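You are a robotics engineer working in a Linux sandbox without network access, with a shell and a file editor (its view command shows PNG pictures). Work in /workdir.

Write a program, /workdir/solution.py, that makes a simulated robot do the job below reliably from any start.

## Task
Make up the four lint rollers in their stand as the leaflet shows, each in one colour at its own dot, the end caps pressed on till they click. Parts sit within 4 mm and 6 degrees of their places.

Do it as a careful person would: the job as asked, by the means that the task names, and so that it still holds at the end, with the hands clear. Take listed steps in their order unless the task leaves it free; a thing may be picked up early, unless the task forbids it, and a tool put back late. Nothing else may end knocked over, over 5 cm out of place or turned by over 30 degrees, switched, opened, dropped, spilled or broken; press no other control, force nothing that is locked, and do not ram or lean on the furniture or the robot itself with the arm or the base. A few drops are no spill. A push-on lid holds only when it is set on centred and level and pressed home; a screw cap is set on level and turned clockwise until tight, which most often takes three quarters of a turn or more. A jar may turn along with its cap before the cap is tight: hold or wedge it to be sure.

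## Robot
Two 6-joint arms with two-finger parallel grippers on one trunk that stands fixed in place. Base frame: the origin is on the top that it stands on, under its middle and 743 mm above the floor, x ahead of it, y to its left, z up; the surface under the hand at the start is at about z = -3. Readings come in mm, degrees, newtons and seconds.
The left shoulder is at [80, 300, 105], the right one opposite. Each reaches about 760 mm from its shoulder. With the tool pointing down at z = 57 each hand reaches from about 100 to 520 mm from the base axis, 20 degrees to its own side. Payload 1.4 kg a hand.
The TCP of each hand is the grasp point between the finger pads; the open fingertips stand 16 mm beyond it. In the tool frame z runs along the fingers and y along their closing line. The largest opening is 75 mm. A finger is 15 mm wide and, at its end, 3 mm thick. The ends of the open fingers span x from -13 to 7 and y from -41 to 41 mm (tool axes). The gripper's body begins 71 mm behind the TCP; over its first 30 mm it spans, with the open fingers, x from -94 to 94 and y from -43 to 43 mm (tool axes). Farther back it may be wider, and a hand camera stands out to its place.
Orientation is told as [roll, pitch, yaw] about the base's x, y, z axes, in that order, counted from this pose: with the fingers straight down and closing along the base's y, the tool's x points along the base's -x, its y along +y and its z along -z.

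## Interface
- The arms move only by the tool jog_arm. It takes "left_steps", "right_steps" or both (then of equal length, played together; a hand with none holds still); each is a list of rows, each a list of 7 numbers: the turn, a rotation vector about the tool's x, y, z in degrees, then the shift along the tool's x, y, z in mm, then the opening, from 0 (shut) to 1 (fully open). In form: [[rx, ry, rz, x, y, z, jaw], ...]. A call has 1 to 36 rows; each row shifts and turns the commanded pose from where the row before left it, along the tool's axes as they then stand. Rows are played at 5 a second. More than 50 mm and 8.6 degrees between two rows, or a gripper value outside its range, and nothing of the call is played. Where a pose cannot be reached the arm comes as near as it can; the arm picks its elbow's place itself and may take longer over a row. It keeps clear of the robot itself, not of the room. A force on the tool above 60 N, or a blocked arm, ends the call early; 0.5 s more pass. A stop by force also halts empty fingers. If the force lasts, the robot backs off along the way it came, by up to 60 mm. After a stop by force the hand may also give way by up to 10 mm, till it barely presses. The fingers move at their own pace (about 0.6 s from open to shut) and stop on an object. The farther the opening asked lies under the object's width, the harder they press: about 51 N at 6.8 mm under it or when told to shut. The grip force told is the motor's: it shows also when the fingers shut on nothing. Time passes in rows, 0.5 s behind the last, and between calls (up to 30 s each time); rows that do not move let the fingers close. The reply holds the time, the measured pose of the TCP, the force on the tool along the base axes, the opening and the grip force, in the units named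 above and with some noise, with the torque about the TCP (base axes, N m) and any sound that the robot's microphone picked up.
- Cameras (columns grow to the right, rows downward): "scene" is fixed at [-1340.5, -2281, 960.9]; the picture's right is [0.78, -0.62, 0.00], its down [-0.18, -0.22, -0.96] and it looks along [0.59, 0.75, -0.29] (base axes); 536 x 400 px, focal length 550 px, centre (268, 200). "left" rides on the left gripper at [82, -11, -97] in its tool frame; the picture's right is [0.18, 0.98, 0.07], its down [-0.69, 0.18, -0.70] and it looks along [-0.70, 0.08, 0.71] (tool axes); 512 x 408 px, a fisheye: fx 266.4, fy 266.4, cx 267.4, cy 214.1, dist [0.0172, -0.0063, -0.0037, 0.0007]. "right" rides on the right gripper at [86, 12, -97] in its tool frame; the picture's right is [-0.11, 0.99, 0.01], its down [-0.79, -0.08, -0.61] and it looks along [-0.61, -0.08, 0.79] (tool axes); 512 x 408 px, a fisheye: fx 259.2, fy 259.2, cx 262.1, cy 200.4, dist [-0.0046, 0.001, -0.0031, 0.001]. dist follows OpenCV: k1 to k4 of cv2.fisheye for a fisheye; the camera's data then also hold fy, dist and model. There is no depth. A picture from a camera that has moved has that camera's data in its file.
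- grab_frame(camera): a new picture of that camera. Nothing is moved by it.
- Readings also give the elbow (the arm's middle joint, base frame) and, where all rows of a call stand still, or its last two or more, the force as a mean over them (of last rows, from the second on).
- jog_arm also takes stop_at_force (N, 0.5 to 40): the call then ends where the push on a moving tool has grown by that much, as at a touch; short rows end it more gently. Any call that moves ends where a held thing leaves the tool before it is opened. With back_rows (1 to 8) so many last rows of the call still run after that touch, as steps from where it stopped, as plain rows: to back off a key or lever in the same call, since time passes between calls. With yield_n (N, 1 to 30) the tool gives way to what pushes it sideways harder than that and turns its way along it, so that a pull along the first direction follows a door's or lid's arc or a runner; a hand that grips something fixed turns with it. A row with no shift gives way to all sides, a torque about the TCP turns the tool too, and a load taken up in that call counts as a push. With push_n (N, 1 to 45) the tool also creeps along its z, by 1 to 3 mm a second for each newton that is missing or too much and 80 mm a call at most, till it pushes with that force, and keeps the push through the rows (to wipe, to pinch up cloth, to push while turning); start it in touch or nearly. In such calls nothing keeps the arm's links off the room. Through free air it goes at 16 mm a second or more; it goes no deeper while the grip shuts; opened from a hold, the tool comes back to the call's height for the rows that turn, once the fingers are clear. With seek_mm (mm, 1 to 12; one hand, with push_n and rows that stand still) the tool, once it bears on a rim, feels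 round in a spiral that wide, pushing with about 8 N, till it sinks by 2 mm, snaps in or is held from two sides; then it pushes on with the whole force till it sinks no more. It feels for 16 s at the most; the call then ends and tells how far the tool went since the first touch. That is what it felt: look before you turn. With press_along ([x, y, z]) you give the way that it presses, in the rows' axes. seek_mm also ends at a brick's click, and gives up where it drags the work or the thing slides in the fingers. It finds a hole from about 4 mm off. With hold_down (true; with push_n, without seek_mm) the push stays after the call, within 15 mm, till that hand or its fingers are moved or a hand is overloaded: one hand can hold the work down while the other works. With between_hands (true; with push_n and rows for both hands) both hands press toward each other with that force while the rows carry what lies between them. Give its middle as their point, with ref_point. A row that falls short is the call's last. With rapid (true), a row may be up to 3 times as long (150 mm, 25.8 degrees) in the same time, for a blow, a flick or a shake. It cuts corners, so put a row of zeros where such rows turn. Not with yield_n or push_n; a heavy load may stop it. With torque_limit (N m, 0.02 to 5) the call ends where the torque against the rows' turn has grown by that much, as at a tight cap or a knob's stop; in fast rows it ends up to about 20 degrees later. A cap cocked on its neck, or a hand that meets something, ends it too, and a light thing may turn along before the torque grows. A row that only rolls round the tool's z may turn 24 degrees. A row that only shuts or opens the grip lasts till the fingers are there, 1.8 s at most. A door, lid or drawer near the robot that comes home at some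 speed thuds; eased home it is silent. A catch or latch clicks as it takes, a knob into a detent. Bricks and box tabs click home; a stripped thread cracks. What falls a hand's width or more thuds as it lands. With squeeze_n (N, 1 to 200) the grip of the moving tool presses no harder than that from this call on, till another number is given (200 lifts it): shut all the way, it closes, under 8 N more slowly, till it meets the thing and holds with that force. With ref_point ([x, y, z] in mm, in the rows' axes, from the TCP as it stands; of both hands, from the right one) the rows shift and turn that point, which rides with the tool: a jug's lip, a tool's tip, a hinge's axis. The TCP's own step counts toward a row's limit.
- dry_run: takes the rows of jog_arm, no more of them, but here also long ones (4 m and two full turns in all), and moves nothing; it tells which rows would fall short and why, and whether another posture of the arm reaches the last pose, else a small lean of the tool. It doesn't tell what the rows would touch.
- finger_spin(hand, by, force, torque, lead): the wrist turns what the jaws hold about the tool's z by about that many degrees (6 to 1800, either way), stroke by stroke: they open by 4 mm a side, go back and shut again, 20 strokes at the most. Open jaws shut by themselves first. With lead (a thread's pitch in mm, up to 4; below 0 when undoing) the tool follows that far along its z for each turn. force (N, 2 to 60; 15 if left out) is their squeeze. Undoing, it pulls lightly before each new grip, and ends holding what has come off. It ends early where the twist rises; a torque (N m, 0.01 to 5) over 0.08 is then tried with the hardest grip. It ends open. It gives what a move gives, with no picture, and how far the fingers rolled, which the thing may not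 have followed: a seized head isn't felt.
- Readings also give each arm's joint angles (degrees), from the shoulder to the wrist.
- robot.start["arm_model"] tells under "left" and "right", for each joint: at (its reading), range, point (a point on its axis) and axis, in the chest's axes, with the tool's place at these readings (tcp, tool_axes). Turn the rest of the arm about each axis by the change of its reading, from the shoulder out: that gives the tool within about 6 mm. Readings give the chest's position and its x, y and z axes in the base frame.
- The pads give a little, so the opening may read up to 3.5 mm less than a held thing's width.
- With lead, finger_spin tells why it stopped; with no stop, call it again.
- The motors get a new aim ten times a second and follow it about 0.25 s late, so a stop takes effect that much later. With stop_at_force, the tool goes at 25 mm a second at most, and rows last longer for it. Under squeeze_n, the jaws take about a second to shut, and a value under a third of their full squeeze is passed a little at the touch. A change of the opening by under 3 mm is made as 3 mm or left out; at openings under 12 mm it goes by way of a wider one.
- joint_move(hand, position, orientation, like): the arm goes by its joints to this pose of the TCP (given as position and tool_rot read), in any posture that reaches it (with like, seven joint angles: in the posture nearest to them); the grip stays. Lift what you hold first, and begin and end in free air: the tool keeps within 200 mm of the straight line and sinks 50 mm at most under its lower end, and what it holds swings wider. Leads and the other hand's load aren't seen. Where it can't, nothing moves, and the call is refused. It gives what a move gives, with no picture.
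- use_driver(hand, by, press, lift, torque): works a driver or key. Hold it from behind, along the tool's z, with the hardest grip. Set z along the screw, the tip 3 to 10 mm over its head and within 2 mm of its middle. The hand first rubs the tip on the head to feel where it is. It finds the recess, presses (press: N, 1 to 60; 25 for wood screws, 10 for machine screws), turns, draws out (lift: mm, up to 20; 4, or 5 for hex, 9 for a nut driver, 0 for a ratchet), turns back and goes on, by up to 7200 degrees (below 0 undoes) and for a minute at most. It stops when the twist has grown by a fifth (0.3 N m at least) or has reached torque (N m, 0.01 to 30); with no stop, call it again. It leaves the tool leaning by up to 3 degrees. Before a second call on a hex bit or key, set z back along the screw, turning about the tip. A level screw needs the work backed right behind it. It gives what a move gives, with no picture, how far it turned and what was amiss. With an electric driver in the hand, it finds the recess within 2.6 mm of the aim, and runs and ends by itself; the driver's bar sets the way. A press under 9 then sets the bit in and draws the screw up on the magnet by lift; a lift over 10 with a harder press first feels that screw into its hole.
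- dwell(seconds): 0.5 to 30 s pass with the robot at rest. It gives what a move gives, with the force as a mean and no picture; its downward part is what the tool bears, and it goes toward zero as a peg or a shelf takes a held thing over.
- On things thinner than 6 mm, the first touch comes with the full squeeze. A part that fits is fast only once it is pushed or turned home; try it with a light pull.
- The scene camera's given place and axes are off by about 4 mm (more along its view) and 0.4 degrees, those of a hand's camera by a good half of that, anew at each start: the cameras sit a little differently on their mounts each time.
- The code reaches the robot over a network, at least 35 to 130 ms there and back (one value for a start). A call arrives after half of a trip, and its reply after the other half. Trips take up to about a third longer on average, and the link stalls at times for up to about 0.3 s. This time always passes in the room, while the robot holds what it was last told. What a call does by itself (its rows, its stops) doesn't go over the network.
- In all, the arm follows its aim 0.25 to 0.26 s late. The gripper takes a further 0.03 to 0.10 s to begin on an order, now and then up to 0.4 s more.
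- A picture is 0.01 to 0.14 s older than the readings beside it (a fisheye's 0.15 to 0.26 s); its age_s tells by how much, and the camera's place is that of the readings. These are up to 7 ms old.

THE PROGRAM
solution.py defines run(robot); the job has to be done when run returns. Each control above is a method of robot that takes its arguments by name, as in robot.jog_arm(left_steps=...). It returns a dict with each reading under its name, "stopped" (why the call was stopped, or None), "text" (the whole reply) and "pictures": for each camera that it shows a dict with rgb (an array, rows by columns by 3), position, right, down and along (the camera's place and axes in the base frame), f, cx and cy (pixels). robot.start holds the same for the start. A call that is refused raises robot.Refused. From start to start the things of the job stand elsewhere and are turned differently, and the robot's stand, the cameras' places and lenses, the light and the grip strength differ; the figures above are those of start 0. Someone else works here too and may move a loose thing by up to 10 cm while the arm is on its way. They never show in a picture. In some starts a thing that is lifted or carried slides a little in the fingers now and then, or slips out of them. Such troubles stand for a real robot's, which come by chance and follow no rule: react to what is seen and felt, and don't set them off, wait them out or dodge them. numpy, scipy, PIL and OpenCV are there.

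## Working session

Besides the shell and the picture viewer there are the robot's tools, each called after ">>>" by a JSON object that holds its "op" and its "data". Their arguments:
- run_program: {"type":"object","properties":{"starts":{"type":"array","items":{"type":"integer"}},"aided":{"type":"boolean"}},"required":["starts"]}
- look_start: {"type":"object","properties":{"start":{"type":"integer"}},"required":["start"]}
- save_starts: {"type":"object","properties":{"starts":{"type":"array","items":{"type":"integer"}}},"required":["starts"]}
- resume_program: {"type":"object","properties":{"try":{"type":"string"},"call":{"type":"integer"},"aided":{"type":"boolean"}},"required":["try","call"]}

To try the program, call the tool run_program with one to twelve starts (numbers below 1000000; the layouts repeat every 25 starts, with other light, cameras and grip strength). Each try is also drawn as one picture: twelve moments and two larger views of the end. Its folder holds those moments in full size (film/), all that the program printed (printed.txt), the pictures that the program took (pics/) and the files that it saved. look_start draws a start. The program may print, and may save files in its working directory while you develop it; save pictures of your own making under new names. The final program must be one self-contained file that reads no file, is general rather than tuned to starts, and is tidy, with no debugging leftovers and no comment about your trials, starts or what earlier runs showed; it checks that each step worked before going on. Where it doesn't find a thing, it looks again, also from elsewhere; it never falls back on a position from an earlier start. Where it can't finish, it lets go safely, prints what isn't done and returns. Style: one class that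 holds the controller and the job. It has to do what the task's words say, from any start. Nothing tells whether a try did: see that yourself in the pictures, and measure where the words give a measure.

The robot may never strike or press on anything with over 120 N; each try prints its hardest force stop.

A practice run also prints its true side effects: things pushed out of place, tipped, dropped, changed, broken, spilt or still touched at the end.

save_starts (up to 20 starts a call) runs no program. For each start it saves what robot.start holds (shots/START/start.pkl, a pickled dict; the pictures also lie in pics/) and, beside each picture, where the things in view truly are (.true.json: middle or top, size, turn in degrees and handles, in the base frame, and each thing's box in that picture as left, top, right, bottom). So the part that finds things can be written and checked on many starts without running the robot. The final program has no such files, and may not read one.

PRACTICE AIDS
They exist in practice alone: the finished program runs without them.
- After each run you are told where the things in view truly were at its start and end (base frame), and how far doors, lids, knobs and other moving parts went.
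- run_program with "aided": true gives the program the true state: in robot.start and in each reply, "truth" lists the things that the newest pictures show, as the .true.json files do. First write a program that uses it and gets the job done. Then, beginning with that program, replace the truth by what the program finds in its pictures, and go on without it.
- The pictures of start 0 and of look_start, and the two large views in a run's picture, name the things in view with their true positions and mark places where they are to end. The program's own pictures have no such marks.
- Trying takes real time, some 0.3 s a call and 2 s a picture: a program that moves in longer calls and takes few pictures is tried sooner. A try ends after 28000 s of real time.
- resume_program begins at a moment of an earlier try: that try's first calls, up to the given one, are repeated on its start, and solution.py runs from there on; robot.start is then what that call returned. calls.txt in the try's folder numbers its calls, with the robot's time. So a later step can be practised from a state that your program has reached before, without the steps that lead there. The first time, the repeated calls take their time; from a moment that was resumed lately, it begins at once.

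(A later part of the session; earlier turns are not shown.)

```bash
cd /workdir && cat src/c_belief.py
```

```text
# ---------------------------------------------------------------------------------------------------- the job

# An arm's errors: joint offsets, sag for each N m, backlash, what differs with each posture, the camera's mount.
OFFSET, SAG, BACKLASH, PLAY, MOUNT = (slice(6 * i, 6 * i + 6) for i in range(5))
ARM_ERRORS = np.array([[0, 0, 0, 0, 0, 0], [0, 0.04, 0.08, 0.35, 0.3, 0.3], [0.11, 0, 0, 0.13, 0.11, 0.08],
                       [0, 0, 0, 0, 0, 0], [0, 0, 0, 0, 0, 0]]).ravel()
ARM_SPREAD = np.array([[0.5, 0.4, 0.4, 1.5, 1.8, 2.2], [0, 0.02, 0.03, 0.1, 0.2, 0.3], [0.04, 0, 0, 0.04, 0.04, 0.04],
                       [0.11, 0.04, 0.05, 0.1, 0.1, 0.11], [2.5, 2.5, 2.5, 0.25, 0.25, 0.25]]).ravel()
BENCH, SCALE = 60, 61

# How much a thing may shift and turn when it is brushed, by how it rests.
GIVE = {"standing": [2, 2, 0.02, 0.02, 0.02, 0.7], "lying": [2, 2, 0.7, 0.7, 0.7, 1.5],
        "held": [1.5, 0.3, 1.5, 0.5, 3, 0.5], "socketed": [0.5, 0.5, 0.05, 0.8, 0.8, 0],
        "threaded": [0.5, 0.5, 0.1, 0.5, 0.5, 0]}
LANDING = {"standing": [1.5, 1.5, 9, 0.02, 0.02, 0], "lying": [3, 3, 2, 1.5, 1.5, 2],
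           "socketed": [0.8, 0.8, 2, 1.2, 1.2, 0], "threaded": [0.6, 0.6, 2, 0.5, 0.5, 0]}

# For each kind of part, in the leaflet's order: the height of its seat, how far above that it starts to engage, how
# much higher it arrives, how well it has to be lined up, how far it may slide down by itself, how far the fingers
# back off from it and how hard they hold it.
ORDER = ("handle", "ring", "core", "refill", "cap")
SEAT_HEIGHT = dict(zip(ORDER, (11.8, 91, 101.5, 101.3, 205.2)))
ENTRY = dict(zip(ORDER, (29.4, 120, 109.5, 99.9, 5.8)))
ARRIVAL = dict(zip(ORDER, (22, 22, 18, 28, 18)))
LINE_UP = dict(zip(ORDER, (1.2, 1.1, 1.1, 0.7, 0.9)))
SLIDES = dict(zip(ORDER, ([0, 10, 16], [10, 20, 30, 40, 50], [0, 20, 40], [0, 20, 40], [0])))
BACK_OFF = dict(zip(ORDER, (50, 50, 65, 65, 35)))
SQUEEZE = dict(zip(ORDER, (35, 30, 25, 18, 30)))
WEIGHT = dict(zip(ORDER, (0.3, 0.12, 0.3, 0.3, 0.12)))
PUSHES = np.arange(4, 49, 4.0)
GRASP_ROOM, RELEASE_ROOM, LIFT, EASY, SETBACKS = 22, 16, 46, 2.2, 16

# The first pictures: the arm's swing to its own side, the tool's reach and height, its tilt and its turn.
SURVEY = ((0, 310, 160, 0, 15), (33, 290, 160, 0, -20), (35, 185, 160, 0, 5), (-3, 175, 160, 0, 15),
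          (-42, 175, 160, 0, 0), (-72, 200, 160, 0, -10), (-70, 300, 160, 0, -15), (-58, 370, 165, 5, 25),
          (-38, 280, 160, 0, -15), (-30, 270, 225, 22, 10), (-24, 380, 170, 8, 20))
SEARCH = [(x, y, 0) for y in (120, 280, -30, -190, 400, -380, -540) for x in (120, 280, 440, 590)
          if x < 500 or y > 0]

# Directions in the tool frame in which a hand camera sees past its own fingers.
GLANCES = unit(np.array([[-0.45, 0, 1], [-0.45, -0.45, 1], [-0.45, 0.45, 1], [-0.9, 0, 1]]))


class RollerJob:
    """Controls both arms, keeps track of the parts and makes up the rollers."""

    def __init__(self, robot):
        self.robot = robot
        self.reading = robot.start
        self.random = np.random.default_rng(0)
        self.arms = {}
        for index, hand in enumerate(SIDE):
            p, R = self.read_pose(hand)
            picture = robot.start["pictures"][hand]
            axes = Rotation.from_matrix(np.column_stack([picture[key] for key in ("right", "down", "along")]))
            self.arms[hand] = Record(
                kind="arm", hand=hand, slot=index * len(ARM_ERRORS), errors=ARM_ERRORS.copy(), held=None,
                mount=(R.T @ (picture["position"] - p), R.T @ axes.as_matrix()), q=joint_angles(hand, p, R),
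                opening=FULL_OPENING, jaw=FULL_OPENING, aim=None, command=None, slack=np.zeros(6), watched=None,
                lag=LAG.copy(), lag_covariance=LAG_SPREAD[:, None] ** 2 * np.eye(4))
        self.bench, self.scale = -3.0, 1.0
        self.covariance = np.diag(np.r_[ARM_SPREAD, ARM_SPREAD, 6, 0.06] ** 2)
        self.things, self.boxes, self.trays, self.stand, self.bare = [], [], [], None, None

    # ------------------------------------------------------------------------------------------ what is believed

    def read_pose(self, hand):
        R = Rotation.from_euler("xyz", self.reading[hand + "_tool_rot"], degrees=True).as_matrix()
        return np.array(self.reading[hand + "_position"]), R @ TOOL_DOWN

    def take_reading(self, reading):
        """Adopt a reply's readings. What was known of an arm's errors in its last posture fades as it moves."""
        self.reading = reading
        for arm in self.arms.values():
            q = joint_angles(arm.hand, *self.read_pose(arm.hand))
            moved = np.where(np.abs(q - arm.q).max() > 0.15, q - arm.q, 0)
            kept, span = np.exp(-length(moved) / 10), slice(arm.slot + PLAY.start, arm.slot + PLAY.stop)
            arm.errors[PLAY] *= kept
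            self.covariance[span] *= kept
            self.covariance[:, span] *= kept
            self.covariance[span, span] += np.diag(ARM_SPREAD[PLAY] ** 2) * (1 - kept ** 2)
            arm.slack = np.clip(arm.slack + moved / 0.13, -1, 1)
            arm.q, arm.opening = q, reading[arm.hand + "_opening"]

    @staticmethod
    def error_weights(arm, q):
        """How much each of an arm's joint errors counts in a posture."""
        torques = gravity_torques(arm_chain(arm.hand, q))
        return np.array([np.ones(6), torques, np.clip(torques / 0.06 - arm.slack, -1, 1), np.ones(6)])

    def joint_errors(self, arm, q):
        return np.sum(self.error_weights(arm, q) * arm.errors[:MOUNT.start].reshape(4, 6), 0)

    def pose(self, body):
        """The believed pose of an arm's tool or of a thing; None stands for the base."""
        if body is None:
            return np.zeros(3), np.eye(3)
        if body.kind == "arm":
            chain = arm_chain(body.hand, body.q + self.joint_errors(body, body.q))
            return chain.p, chain.R
        p, R = self.pose(body.parent)
        return p + R @ body.p, R @ body.R

    @staticmethod
    def camera_mount(arm):
        error = arm.errors[MOUNT]
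        return arm.mount[0] + error[:3], rotation(error[3:]) @ arm.mount[1]

    def place_view(self, view):
        """Give a picture the believed pose of its camera."""
        (p, R), mount = self.pose(view.arm), self.camera_mount(view.arm)
        view.p, view.R = p + R @ mount[0], R @ mount[1]

    def sensitivity(self, body, point):
        """How a point on an arm's tool or on a thing shifts and turns with each value of the filter."""
        if body is None:
            return np.zeros((6, len(self.covariance)))
        if body.kind == "arm":
            M = self.sensitivity(None, point)
            jacobian = arm_jacobian(arm_chain(body.hand, body.q + self.joint_errors(body, body.q)), point)
            M[:, body.slot:body.slot + MOUNT.start] = np.tile(jacobian, 4) * self.error_weights(body, body.q).ravel()
            return M
        M = self.sensitivity(body.parent, point)
        M[:, body.slot:body.slot + 6] = twist_map(self.pose(body)[0], self.pose(body.parent)[1], point)
        return M

    def seen_sensitivity(self, view, thing):
        """The same for a thing as a camera sees it, with the kit's scale as a seventh row."""
        point, mount = self.pose(thing)[0], view.arm.slot + MOUNT.start
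        M = self.sensitivity(thing, point) - self.sensitivity(view.arm, point)
        M[:, mount:mount + 6] -= twist_map(view.p, self.pose(view.arm)[1], point)
        return np.vstack([M, np.eye(len(self.covariance))[SCALE]])

    def forget(self, slot, spread):
        span = slice(slot, slot + len(spread))
        self.covariance[span] = self.covariance[:, span] = 0
        self.covariance[span, span] = np.diag(np.square(spread))

    def loosen(self, thing, times=1.0):
        span = slice(thing.slot, thing.slot + 6)
        self.covariance[span, span] += np.diag(np.square(GIVE[thing.rest])) * times ** 2

    def surprise(self, H, miss, noise):
        return miss @ np.linalg.solve(H @ self.covariance @ H.T + noise, miss)

    def correct(self, H, miss, noise):
        """One step of the Kalman filter."""
        gain = np.linalg.solve(H @ self.covariance @ H.T + noise, H @ self.covariance).T
        step = gain @ miss
        self.covariance -= gain @ H @ self.covariance
        self.covariance = (self.covariance + self.covariance.T) / 2
        self.bench += step[BENCH]
        self.scale += step[SCALE]
        for arm in self.arms.values():
            arm.errors += step[arm.slot:arm.slot + len(ARM_ERRORS)]
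        for thing in self.things:
            thing.p = thing.p + step[thing.slot:thing.slot + 3]
            thing.R = rotation(step[thing.slot + 3:thing.slot + 6]) @ thing.R

    def put(self, thing, rest, parent, p, R, spread):
        """Believe that a thing rests this way on a parent, at about this pose in the base frame."""
        origin, axes = self.pose(parent)
        thing.rest, thing.parent, thing.p, thing.R, thing.missed = rest, parent, axes.T @ (p - origin), axes.T @ R, 0
        thing.seat, thing.home = None, False
        self.forget(thing.slot, spread)
        if rest == "standing":
            H = np.zeros((1, len(self.covariance)))
            H[0, thing.slot + 2], H[0, BENCH] = 1, -1
            self.correct(H, np.array([self.bench - thing.p[2]]), np.array([[0.01]]))

    def add_thing(self, kind, colour):
        thing = Record(kind=kind, colour=colour, slot=len(self.covariance), rest=None, parent=None, p=np.zeros(3),
                       R=np.eye(3), seat=None, home=False, missed=0)
        self.covariance = np.pad(self.covariance, (0, 6))
        self.things.append(thing)
        return thing

    def located(self):
        return [thing for thing in self.things if thing.rest]

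    # ------------------------------------------------------------------------------------------ seeing

    def visible(self, view, thing, points):
        """Which points of a thing neither the robot nor another thing hides in a picture."""
        clear = sample(view.lit, pixels_of(view, points), cv2.INTER_NEAREST) > 0
        for arm in self.arms.values():
            p, R = self.pose(arm)
            for corners in gripper_pieces(arm.opening):
                clear &= ~hidden_by_piece(corners, (view.p - p) @ R, (points - p) @ R, 0 if thing is arm.held else 2)
            balls = HAND_BALLS[:0] if arm is view.arm else gripper_balls(0, arm.mount[0])[:-2 * len(FINGER_BALLS)]
            centres, radii = arm_balls(arm.hand, arm.q[None], balls)
            clear &= ~hidden_by_balls(centres[0], radii, view.p, points)
        for other in self.located():
            if other is not thing:
                p, R = self.pose(other)
                eye, local = (view.p - p) @ R / self.scale, (points - p) @ R / self.scale
                for profile, place, _ in solids_of(other):
                    half = profile.max(0) * [1, 0.5]
                    near = clear & hidden_by_balls((place + Z * half[1])[None], length(half) + 9, eye, local)
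                    if near.any():
                        clear[near] = ~hidden_by_solid(profile, eye - place, local[near] - place)
        return clear

    def expected_edges(self, view, thing, change):
        """The visible outline of a thing whose pose and scale are changed a little, and how it moves with them."""
        p, R = self.pose(thing)
        p, R, scale = p + change[:3], rotation(change[3:6]) @ R, self.scale + change[6]
        eye, rows = (view.p - p) @ R / scale, []
        for profile, place, tint in solids_of(thing):
            spacing = max(1.6, length(eye - place - Z * profile[:, 1].mean()) * 3 / view.lens["f"])
            points, tangents, outward, creases = outline(profile, eye - place, spacing, tint == "grey")
            across = unit(np.cross(tangents, points + place - eye))
            across *= np.sign(np.sum(across * outward, 1))[:, None]
            open_view = ~hidden_by_solid(profile, eye - place, points + 0.15 * across)
            rows.append(np.column_stack([(points + place) @ R.T * scale + p, tangents @ R.T, across @ R.T, creases,
                                         np.full(len(points), TINTS.index(tint))])[open_view])
        rows = np.vstack(rows)
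        whole = len(rows)
        rows = rows[self.visible(view, thing, rows[:, :3])]
        points = rows[:, :3]
        pixels = pixels_of(view, points)
        rates = np.stack([(pixels_of(view, points + 0.01 * axis) - pixels) / 0.01 for axis in (X, Y, Z)], -1)
        normals = unit(np.einsum("nij,nj->ni", rates, rows[:, 3:6]))[:, ::-1] * [1, -1]
        normals *= np.sign(np.einsum("ni,nij,nj->n", normals, rates, rows[:, 6:9]))[:, None]
        pull = np.einsum("ni,nij->nj", normals, rates)
        jacobian = np.column_stack([pull, np.cross(points - p, pull) * DEGREE, np.sum(pull * (points - p), 1) / scale])
        return Record(points=points, pixels=pixels, normals=normals, jacobian=jacobian, creases=rows[:, 9] > 0,
                      tints=rows[:, 10], share=len(rows) / max(whole, 1))

    def fit_outline(self, view, thing, slack):
        """Lay a thing's outline onto a picture. Gives how much of it is found and what that measures; else None."""
        H = self.seen_sensitivity(view, thing)
        give = H[:, thing.slot:thing.slot + 6] * GIVE[thing.rest] * slack
        values, vectors = np.linalg.eigh(H @ self.covariance @ H.T + give @ give.T)
        root = 1.5 * vectors * np.sqrt(np.maximum(values, 0))
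        change = np.zeros(7)
        for attempt in range(4):
            edge = self.expected_edges(view, thing, root @ change)
            if len(edge.pixels) < 14:
                return None
            jacobian = edge.jacobian @ root
            reach = 3 if attempt else int(np.clip(2 * np.percentile(length(jacobian), 90), 3, 30))
            offsets, merit = edge_candidates(view, edge, reach)
            offsets += (jacobian @ change)[:, None]
            starts = change + np.vstack([np.zeros(7), self.random.normal(0, 0.7, (2 * reach - 6, 7))])
            before = change
            change, offsets, weights = match_edges(jacobian, offsets, merit, starts,
                                                   np.geomspace(max(reach / 3.5, 1.3), 0.6, 7))
            if np.abs(jacobian @ (change - before)).max() < 1.5:
                break
        found = weights > 0.17
        precision = weights * found / 0.3 ** 2 * min(1, 50 / max(found.sum(), 1))
        A = np.column_stack([edge.jacobian, ~edge.creases, edge.normals, offsets])
        normal = A.T * precision @ A + np.diag([0] * 7 + [0.2 ** -2, 0.15 ** -2, 0.15 ** -2, 0])
        normal -= normal[:, 7:10] @ np.linalg.solve(normal[7:10, 7:10], normal[7:10])
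        values, vectors = np.linalg.eigh(normal[:7, :7])
        values, vectors = values[values > 1e-4], vectors[:, values > 1e-4]
        rows = (vectors * np.sqrt(values)).T
        floor = rows * [0.1, 0.1, 0.1, 0.05, 0.05, 0.05, 0.002]
        return Record(support=found.mean(), count=found.sum(), share=edge.share, edge=edge, found=found,
                      measurement=(rows @ H, vectors.T @ normal[:7, 10] / np.sqrt(values),
                                   np.eye(len(rows)) + floor @ floor.T))

    def track(self, view, thing, slacks=(0.3, 3.0)):
        """Refine the belief by a thing's outline. True if it is seen, False if it is missing, None if out of view."""
        self.place_view(view)
        p, R = self.pose(thing)
        ends = np.array([p + R @ (place + Z * height) * self.scale for profile, place, _ in solids_of(thing)
                         for height in np.linspace(0, profile[:, 1].max(), 4)])
        if not sample(view.lit, pixels_of(view, ends)).any() or length(ends - view.p).min() > 520:
            return None
        for slack in slacks:
            fit = self.fit_outline(view, thing, slack)
            if fit is None or fit.share < 0.25:
                return None
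            sure = fit.support > 0.62 and fit.share > 0.45 and fit.count > 22
            if fit.support > 0.45 and fit.count > 11 and self.surprise(*fit.measurement) < 30:
                break
            if sure and slack > 1:
                self.loosen(thing, slack)
                break
        else:
            if fit.share < 0.6 or len(fit.found) < 30:
                return None
            thing.missed += 1
            return False
        H, miss, noise = fit.measurement
        self.correct(H, miss, noise * max(1, self.surprise(H, miss, noise) / 12) ** 2)
        thing.missed = 0
        return True

    def picture(self, arm):
        view = develop(self.robot.grab_frame(camera=arm.hand)["pictures"][arm.hand], self.camera_mount(arm),
                       arm.opening)
        view.arm, view.reading, view.slack = arm, self.reading, arm.slack
        self.place_view(view)
        return view

    def study(self, view):
        """Track all things in a picture, those that are best known first, and note what was seen of each."""
        things = sorted(self.located(), key=lambda thing: np.trace(self.covariance[thing.slot:, thing.slot:][:3, :3]))
        view.seen = {thing.slot: self.track(view, thing) for thing in things}
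        self.place_view(view)
        return view

    def look(self, arm):
        return self.study(self.picture(arm))

    def revisit(self, views):
        """Yield earlier pictures, each with the arms believed to stand as they then did."""
        now, slacks = self.reading, [arm.slack for arm in self.arms.values()]
        for view in views:
            self.take_reading(view.reading)
            view.arm.slack = view.slack
            self.place_view(view)
            yield view
        self.take_reading(now)
        for arm, slack in zip(self.arms.values(), slacks):
            arm.slack = slack

    # ------------------------------------------------------------------------------------------ finding the parts

    def rough_calibration(self, views):
        """Find the arms' joint offsets and the bench's height from the coloured discs that several pictures show."""
        blobs = [blob for view in views for blob in round_blobs(view)]
        arms = list(self.arms.values())
        for tolerance in (40, 15):
            groups = [group for group in gather_blobs(blobs, self.bench, tolerance).values() if len(group.blobs) > 1]
            if len(groups) < 3:
                return
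            heights = np.array([group.place[2] - self.bench for group in groups])
            sights = {arm.hand: [] for arm in arms}
            for view in self.revisit(views):
                q = view.arm.q + self.joint_errors(view.arm, view.arm.q) - view.arm.errors[OFFSET]
                sights[view.arm.hand] += [[i, *q, *view.arm.mount[1] @ pixel_rays(view.lens, blob.centre)]
                                          for i, group in enumerate(groups) for blob in group.blobs
                                          if blob.view is view]

            def misses(x):
                places = np.column_stack([x[19:].reshape(-1, 2), heights + x[18]])
                out = [[(x[18] + 3) / 6]]
                for arm, errors in zip(arms, x[:18].reshape(2, 9)):
                    rows = np.array(sights[arm.hand]).reshape(-1, 10)
                    chain = arm_chain(arm.hand, rows[:, 1:7] + errors[:6])
                    lines = np.einsum("ni,nij->nj", places[rows[:, 0].astype(int)] - chain.p, chain.R)
                    out += [(unit(lines - arm.mount[0] - errors[6:]) - rows[:, 7:]).ravel() / 0.006,
                            errors / np.r_[ARM_SPREAD[OFFSET], ARM_SPREAD[MOUNT][:3]]]
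                return np.concatenate(out)

            start = np.r_[np.zeros(18), self.bench, np.ravel([group.place[:2] for group in groups])]
            x = least_squares(misses, start, loss="soft_l1", f_scale=1.5, x_scale="jac", max_nfev=60).x
            self.bench = x[18]
            for arm, errors in zip(arms, x[:18].reshape(2, 9)):
                arm.errors[OFFSET], arm.errors[MOUNT][:3] = errors[:6], errors[6:]
                if len(sights[arm.hand]) > 10:
                    self.forget(arm.slot, np.minimum(ARM_SPREAD[OFFSET], 0.5))
            list(self.revisit(views))
        self.forget(BENCH, [2.0])

    def find_stand(self, views, groups):
        """Place the stand by its row of four dots; the sockets are on the side where its plate is wider."""
        if any(("dot", colour) not in groups for colour in COLOURS):
            return
        dots = np.array([groups["dot", colour].place for colour in COLOURS])
        middle = dots.mean(0)
        along = unit(np.linalg.svd(dots - middle)[2][0] * [1, 1, 0])
        shares, _ = tint_shares(views, middle[2])
        plate = [sample(shares["bench"], (dots + side * 40 * np.cross(Z, along) - BENCH_GRID[0, 0])[:, 1::-1] / CELL)
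                 for side in (1, -1)]
        along *= 1 if plate[0].sum() > plate[1].sum() else -1
        order = np.argsort(dots @ along)
        steps = np.diff(dots[order], axis=0)
        scale = np.mean(steps @ along) / SOCKET_PITCH
        if abs(scale - 1) > 0.2 or length(steps - steps.mean(0)).max() > 8:
            return
        if self.stand.order is None:
            self.scale = scale
            self.forget(SCALE, [0.01])
        self.stand.order = [COLOURS[i] for i in order]
        R = np.column_stack([along, np.cross(Z, along), Z])
        foot = middle * [1, 1, 0] + Z * self.bench - R[:, 1] * DOT_ROW * self.scale
        self.put(self.stand, "standing", None, foot, R, [3, 3, 9, 0.02, 0.02, 1])

    def confirm(self, thing, rest, p, R, views):
        """Try a place for a missing thing, and keep it only if its outline shows there in the pictures."""
        spread = [3, 3, 9, 0.02, 0.02, 0] if rest == "standing" else [4, 4, 2, 1.5, 1.5, 2]
        self.put(thing, rest, None, p, R, spread)
        nearest = sorted(views, key=lambda view: length(view.p - p))[:8]
        fits = [self.fit_outline(view, thing, 0) for view in self.revisit(nearest)]
        supports = [fit.support for fit in fits if fit and fit.share > 0.5]
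        if not supports or np.median(supports) < 0.55:
            thing.rest = None
        return bool(thing.rest)

    def find_missing(self, views):
        """Search pictures for all things whose place isn't known."""
        missing = [thing for thing in self.things if not thing.rest]
        groups = gather_blobs([blob for view in self.revisit(views) for blob in round_blobs(view)], self.bench, 12)
        if not self.stand.rest:
            self.find_stand(views, groups)
        for thing in missing:
            if (thing.kind, thing.colour) in groups:
                foot = groups[thing.kind, thing.colour].place * [1, 1, 0] + Z * self.bench
                self.confirm(thing, "standing", foot, np.eye(3), views)
        for height in (25, 12):
            handles = [thing for thing in missing if thing.kind == "handle" and not thing.rest]
            shares = tint_shares(views, self.bench + height * self.scale)[0] if handles else None
            for thing in handles:
                line = lying_handle(shares[thing.colour], self.scale)
                if line:
                    foot = line[0] + Z * (self.bench + height * self.scale)
                    self.confirm(thing, "lying", foot, align(Z, line[1]), views)
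        if any(thing.colour == "grey" for thing in missing):
            for kind, foot in upright_tubes(views, self.bench, self.scale):
                spare = [thing for thing in missing if thing.kind == kind and not thing.rest]
                if spare and all(length(self.pose(thing)[0][:2] - foot[:2]) > 30 for thing in self.located()):
                    self.confirm(spare[0], "standing", foot, np.eye(3), views)
        for thing in missing:
            for foot, axis in [] if thing.rest or thing.colour != "grey" else lying_tubes(
                    views, thing.kind, self.bench, self.scale):
                if self.confirm(thing, "lying", foot, align(Z, axis), views):
                    break
        found = [thing for thing in missing if thing.rest]
        for view in self.revisit(views):
            for thing in found:
                self.track(view, thing, slacks=(0,))
        for thing in found:
            thing.missed = 0

    def list_parts(self):
        self.stand = self.add_thing("stand", "black")
        self.stand.order = None
        for kind in ("ring", "cap", "handle", "core", "refill"):
            for colour in COLOURS:
                self.add_thing(kind, "grey" if kind in ("core", "refill") else colour)
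```

```bash
cd /workdir && cat src/d_motion.py
```

```text
    # ------------------------------------------------------------------------------------------ keeping clear

    def hulls(self, thing):
        """Cylinders (start, end, radius) that cover a thing."""
        p, R = self.pose(thing)
        if thing.kind == "stand":
            pieces = [(socket_place(i), socket_place(i) + Z * HEIGHT["socket"], RADIUS["socket"]) for i in range(4)]
        elif thing.kind == "handle":
            pieces = [(0 * Z, Z * GRIP_LENGTH, RADIUS["handle"]), (Z * GRIP_LENGTH, Z * HEIGHT["handle"], ROD_RADIUS)]
        else:
            pieces = [(0 * Z, Z * HEIGHT[thing.kind], RADIUS[thing.kind])]
        return [(p + R @ start * self.scale, p + R @ end * self.scale, radius * self.scale)
                for start, end, radius in pieces]

    def tool_balls(self, arm):
        """Balls that cover an arm's gripper and what it holds, in the tool frame."""
        p, R = self.pose(arm)
        balls = []
        for start, end, radius in self.hulls(arm.held) if arm.held else []:
            rim = turn(2, np.linspace(0, 360, int(radius / 2.5), endpoint=False)) @ X @ self.pose(arm.held)[1].T
            for middle in np.linspace(start, end, 2 + int(length(end - start) / 18)):
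                balls += [[*(middle + spoke * (radius - 3) - p) @ R, 4] for spoke in rim]
        return np.vstack([*balls, gripper_balls(max(arm.opening, arm.jaw), arm.mount[0])])

    def surroundings(self, arm, near=(), other_postures=None):
        """What an arm has to keep clear of. At work its fingers may come up to the things that are named as near."""
        other = self.arms[OTHER[arm.hand]]
        postures = other.q[None] if other_postures is None else np.reshape(other_postures, (-1, 6))
        centres, radii = arm_balls(other.hand, postures, self.tool_balls(other))
        shapes = [(cylinder_distance, piece, False) for piece in MAST]
        shapes += [(box_distance, box, False) for box in self.boxes] + [(box_distance, box, True) for box in self.trays]
        shapes += [(box_distance, (base * [1, 1, 0], np.eye(3), np.array([42, 105, 14])), True)
                   for base in SHOULDER.values()]
        shapes.append((cylinder_distance, (SHOULDER[other.hand] - Z * 105, SHOULDER[other.hand] + Z * 50, 65), False))
        for thing in self.located():
            if thing.rest != "held":
                shapes += [(cylinder_distance, hull, thing.slot in near) for hull in self.hulls(thing)]
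            if thing.kind == "stand":
                p, R = self.pose(thing)
                shapes.append((box_distance, (p, R, STAND_HALF * [1, 1, 2] * self.scale), False))
        return Record(shapes=shapes, centres=centres.reshape(-1, 3), radii=np.tile(radii, len(postures)) + 8)

    def clearance(self, arm, q, tool_balls, around, at_work=False):
        """The least distance, for each posture, between an arm and its surroundings, itself included."""
        centres, radii = arm_balls(arm.hand, q, tool_balls)
        base, upper, _, hand = np.cumsum([len(balls) for balls in LINK_BALLS])
        own = ball_gaps(centres[:, hand:], centres[:, :upper], radii[:upper]) - radii[hand:]
        wrist = np.sum((centres[:, hand - 1] - SHOULDER[arm.hand]) * turn(2, q[:, 0])[..., 0], 1) - 50
        centres, radii = centres[:, base:], radii[base:]
        fingers = at_work * 999.0 * (np.arange(len(radii)) >= len(radii) - 2 * len(FINGER_BALLS))
        gaps = (centres[..., 2] - radii - self.bench) * (1 if at_work else 0.4) + radii + fingers
        if len(around.radii):
            gaps = np.minimum(gaps, ball_gaps(centres, around.centres[None], around.radii))
        middles = centres.mean(0)
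        spread = length(centres - middles).max(0) + radii + 40
        for distance, shape, near in around.shapes:
            close = distance(middles, *shape) < spread
            if close.any():
                gaps[:, close] = np.minimum(gaps[:, close], distance(centres[:, close], *shape) + near * fingers[close])
        return np.min([(gaps - radii).min(1), own.min(1), wrist], 0)

    def route(self, arm, goal):
        """Postures that lead an arm to the goal through free air, found by two random trees; else None."""
        balls, around = self.tool_balls(arm), self.surroundings(arm)
        ends = np.array([self.posture(arm), goal])
        tight = self.clearance(arm, ends, balls, around) - 2

        def free_part(a, b):
            line = np.linspace(a, b, 2 + int(length((b - a) * JOINT_REACH) / 10))
            needed = np.minimum(margin, (tight + 0.15 * length((line[:, None] - ends) * JOINT_REACH)).min(1))
            blocked = np.flatnonzero(self.clearance(arm, line, balls, around) < needed)
            return (line[int(blocked[0] * 0.7)], False) if len(blocked) else (b, True)

        def grow(tree, target):
            branch = min(tree, key=lambda branch: length((branch[-1] - target) * JOINT_REACH))
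            end, arrived = free_part(branch[-1], target)
            tree.append(branch + [end])
            return arrived

        trees, margin = ([[ends[0]]], [[ends[1]]]), 20
        if free_part(*ends)[1]:
            return ends
        for count in range(500):
            margin = 20 if count < 200 else 10
            spread = self.random.uniform(20, 200 + count) / JOINT_REACH
            target = self.random.normal(ends[0] + (ends[1] - ends[0]) * self.random.beta(0.5, 0.5), spread)
            grow(trees[count % 2], np.clip(target, JOINT_LOW, JOINT_HIGH))
            if grow(trees[1 - count % 2], trees[count % 2][-1][-1]):
                break
        else:
            return None
        path = trees[0][-1] + trees[1][-1][-2::-1]
        for _ in range(40):
            i, j = np.sort(self.random.choice(len(path) - 1, 2))
            a, b = (path[k] + (path[k + 1] - path[k]) * self.random.random() for k in (i, j))
            if i < j and free_part(a, b)[1]:
                path = path[:i + 1] + [a, b] + path[j + 1:]
        for i in range(len(path) - 2, 0, -1):
            if free_part(path[i - 1], path[i + 1])[1]:
                del path[i]

    # ------------------------------------------------------------------------------------------ moving

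    def posture(self, arm):
        """The joint angles that an arm is believed to have truly."""
        return arm.q + self.joint_errors(arm, arm.q)

    def anchor(self, arm):
        """Command an arm to where it is, so that its commanded pose is known."""
        arm.aim, arm.command = self.read_pose(arm.hand), arm.q
        try:
            self.take_reading(self.robot.joint_move(hand=arm.hand, position=self.reading[arm.hand + "_position"],
                                                    orientation=self.reading[arm.hand + "_tool_rot"]))
        except self.robot.Refused:
            arm.lag_covariance[:, 3, 3] += 0.5

    def play(self, arm, commands, **options):
        """Send joint commands to an arm, as rows of steps of its tool that are rounded as the robot rounds them."""
        waiting, rows = list(np.clip(commands, *JOINT_STOPS)), []
        while waiting:
            (p, R), chain = arm.aim, arm_chain(arm.hand, waiting[0])
            swing, shift = rotation_vector(R.T @ chain.R).round(2), ((chain.p - p) @ R).round(1)
            if length(swing) > 8.4 or length(shift) > 48:
                waiting.insert(0, (arm.command + waiting[0]) / 2)
            else:
                rows.append(np.r_[swing, shift, arm.jaw / FULL_OPENING].tolist())
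                arm.aim, arm.command = (p + R @ shift, R @ rotation(swing)), waiting.pop(0)
        for first in range(0, len(rows), 36):
            self.take_reading(self.robot.jog_arm(**{arm.hand + "_steps": rows[first:first + 36]}, **options))
            if self.reading["stopped"]:
                reason = self.reading["stopped"]
                self.anchor(arm)
                raise RuntimeError(reason)
        if arm.held and arm.opening < arm.width - 6:
            raise RuntimeError(f"the {arm.held.colour} {arm.held.kind} has slipped out of the fingers")
        if "out of reach" in self.reading["text"]:
            self.anchor(arm)

    def drive(self, arm, path, free=True):
        """Follow true postures, with the commands ahead by the joints' lag, which is learnt in free air."""
        start, at, way, commands = arm.q, arm.q, np.zeros(6), []
        for posture in path:
            goal = posture - self.joint_errors(arm, posture)
            turned = (np.abs(goal - at) > 0.08) & (np.sign(goal - at) != way)
            start, way = np.where(turned, at, start), np.where(turned, np.sign(goal - at), way)
            at = np.where(way * (goal - at) > 0, goal, at)
            chain = arm_chain(arm.hand, at)
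            torques = gravity_torques(chain)
            causes = np.column_stack([way, way * np.abs(torques), torques, np.ones(6)])
            payload = WEIGHT[arm.held.kind] if arm.held else 0
            commands.append(at + np.sum(arm.lag * causes, 1) + deflection(chain, chain.p, Z * payload))
        self.play(arm, commands + commands[-1:])
        if free:
            spread = np.einsum("jab,jb->ja", arm.lag_covariance, causes)
            telling = (np.abs(at - start) > 0.4) & (np.abs(at - arm.q) < 1.2) & (arm.command == commands[-1])
            gain = spread * (telling / (np.sum(spread * causes, 1) + 0.2 ** 2))[:, None]
            arm.lag += gain * (at - arm.q)[:, None]
            arm.lag_covariance += (0.04 * LAG_SPREAD[:, None]) ** 2 * np.eye(4) - gain[:, :, None] * spread[:, None]

    def withdraw(self, arm):
        """Raise an arm clear of the work, on its own side."""
        swing = 15 * SIDE[arm.hand]
        p = SHOULDER[arm.hand] + turn(2, swing) @ [270, 0, 215]
        self.travel(arm, joint_angles(arm.hand, p, tool_axes(swing, 42)), precedence=False)

    def travel(self, arm, goal, precedence=True):
        """Take an arm to a posture through free air; if it has precedence, the other arm makes way where it must."""
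        if joint_room(goal) < -6:
            raise RuntimeError(f"a pose is out of the {arm.hand} arm's reach")
        path = self.route(arm, goal)
        if path is None and precedence:
            self.withdraw(self.arms[OTHER[arm.hand]])
            path = self.route(arm, goal)
        if path is None:
            raise RuntimeError(f"the {arm.hand} arm finds no free way")
        arm.watched = None
        for a, b in zip(path, path[1:]):
            chain = arm_chain(arm.hand, np.linspace(a, b, 9))
            swing = length(rotation_vector(chain.R[1:] @ chain.R[:-1].transpose(0, 2, 1)))
            rows = 8 * max(length(np.diff(chain.p, axis=0)).max() / 42, swing.max() / 8, np.abs(b - a).max() / 80)
            self.drive(arm, a + (b - a) * eased(rows)[:, None])
            if np.abs(self.posture(arm) - b).max() > 4:
                self.anchor(arm)
                raise RuntimeError(f"the {arm.hand} arm was held up on its way")

    def glide(self, arm, p, R, step=10.0, free=True):
        """Move the tool to a pose along a straight line."""
        here, axes = self.pose(arm)
        swing = rotation_vector(R @ axes.T)
        shares = eased(max(length(p - here), 3 * length(swing)) / step)[:, None]
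        path = joint_angles(arm.hand, here + (p - here) * shares, rotation(swing * shares) @ axes)
        if joint_room(path).min() < -6:
            raise RuntimeError(f"a pose is out of the {arm.hand} arm's reach")
        self.drive(arm, path, free)

    def settle(self, arm, p, R, tolerance, point=np.zeros(3)):
        """Bring the tool to a pose in free air, and nudge it till a point of the tool frame is within the tolerance."""
        for count in range(7):
            self.glide(arm, p, R)
            here, axes = self.pose(arm)
            if length((here - p + (axes - R) @ point) * [1, 1, 0.7]) < tolerance * (1 + count / 6):
                break

    def set_jaws(self, arm, opening, squeeze=200):
        arm.jaw = min(opening, FULL_OPENING)
        self.play(arm, [arm.command] * 2, squeeze_n=squeeze)

    # ------------------------------------------------------------------------------------------ looking around

    def viewpoint(self, arm, target, distance, elevation, across=None, other_postures=None):
        """Put a camera where it sees a point well, if a direction is given from the side of that."""
        headings, tilts, ranges, glances = (grid.ravel() for grid in np.meshgrid(
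            np.arange(-180, 180, 15) + self.random.uniform(0, 15), np.arange(0, 70, 10),
            distance * np.array([0.8, 1.0, 1.3, 1.7, 2.2]), range(len(GLANCES))))
        R = tool_axes(headings, tilts)
        sight = np.einsum("nij,nj->ni", R, GLANCES[glances])
        eyes = target - sight * ranges[:, None]
        q = joint_angles(arm.hand, eyes - R @ arm.mount[0], R)
        cost = (np.abs(np.log(ranges / distance)) + np.abs(np.degrees(np.arcsin(-sight[:, 2])) - elevation) / 50
                + np.array([0, 0.14, 0.14, 0.5])[glances] + length((q - arm.q) * JOINT_REACH) / 1500)
        if across is not None:
            cost += 1.5 * (sight @ unit(across)) ** 2
        able = (joint_room(q) > 4) & (np.minimum(eyes, eyes - R @ arm.mount[0])[:, 2] > self.bench + 150)
        order = np.flatnonzero(able)[np.argsort(cost[able])][:400]
        around = self.surroundings(arm, other_postures=other_postures)
        for first in range(0, len(order), 40):
            batch = order[first:first + 40]
            good = self.clearance(arm, q[batch], gripper_balls(FULL_OPENING, arm.mount[0]), around) > 24
            lines = np.linspace(eyes[batch], target - 45 * sight[batch], 16, axis=1)
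            good &= ball_gaps(lines, around.centres[None], around.radii).min(1) > -4
            for shape_distance, shape, _ in around.shapes:
                good &= shape_distance(lines, *shape).min(1) > 0
            if good.any():
                arm.jaw = FULL_OPENING
                self.travel(arm, q[batch[good][0]])
                arm.watched = target
                return True
        return False

    def still_picture(self, arm):
        self.play(arm, [arm.command])
        return self.picture(arm)

    def survey(self):
        """Picture the bench from above what may stand on it, and find the parts, the tray and the leaflets."""
        self.list_parts()
        unknown = [(np.array([500, 0, 0]), np.eye(3), np.array([370, 900, 105])),
                   (np.array([500, 0, -50]), turn(1, 31), np.array([80, 900, 420]))]
        self.boxes, views = unknown, []
        for arm in self.arms.values():
            self.anchor(arm)
            self.drive(arm, self.posture(arm) - eased(1)[:, None] * [0, 3, 3, 0, 0, 0])
        for arm in self.arms.values():
            arm.jaw = 0
            for swing, reach, height, tilt, twist in SURVEY:
                swing *= SIDE[arm.hand]
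                p = SHOULDER[arm.hand] * [1, 1, 0] + turn(2, swing) @ [reach, 0, height]
                self.travel(arm, joint_angles(arm.hand, p, tool_axes(swing + twist * SIDE[arm.hand], tilt)))
                views.append(self.still_picture(arm))
        self.map_bench(views)

    def map_bench(self, views):
        self.rough_calibration(views)
        self.find_missing(views)
        list(self.revisit(views))
        self.bare = tint_shares(views, self.bench)[0]["bench"]
        self.boxes = leaflet_boxes(views, self.bench, [thing.p for thing in self.located() if thing.colour == "grey"])
        for thing in self.located():
            if thing.rest == "lying" and thing.p[2] > self.bench + 18:
                middle = thing.p + thing.R[:, 2] * HEIGHT["handle"] / 2 * self.scale - Z * 24
                self.trays.append((middle, align(X, unit(thing.R[:, 2] * [1, 1, 0])), np.array([130, 45, 18])))

    def look_at(self, place):
        """A studied picture of a place from the nearer camera that can get a view of it; else None."""
        for arm in sorted(self.arms.values(), key=lambda arm: abs(length(place - SHOULDER[arm.hand]) - 330)):
            if self.viewpoint(arm, place, 250, self.random.uniform(45, 75), self.random.normal(size=3) * [1, 1, 0]):
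                return self.study(self.still_picture(arm))
        return None

    def search(self):
        """Find the things that have gone missing: where they were, round about there, and all over the bench."""
        places, views = [], []
        for thing in self.located():
            if thing.missed >= 2:
                place = np.mean([hull[:2] for hull in self.hulls(thing)], (0, 1))
                views += filter(None, [self.look_at(place)])
                if thing.missed:
                    thing.rest = thing.seat = None
                    places += [place * [1, 1, 0] + turn(2, 137.5 * k) @ X * 45 * np.sqrt(k) for k in range(7)]
        for place in places + [np.array(spot, float) for spot in 2 * SEARCH]:
            if all(thing.rest for thing in self.things):
                return
            views += filter(None, [self.look_at(place)])
            self.find_missing(views[-5:])
        missing = [f"{thing.colour} {thing.kind}" for thing in self.things if not thing.rest]
        if missing:
            raise RuntimeError("not found: " + ", ".join(missing))
```

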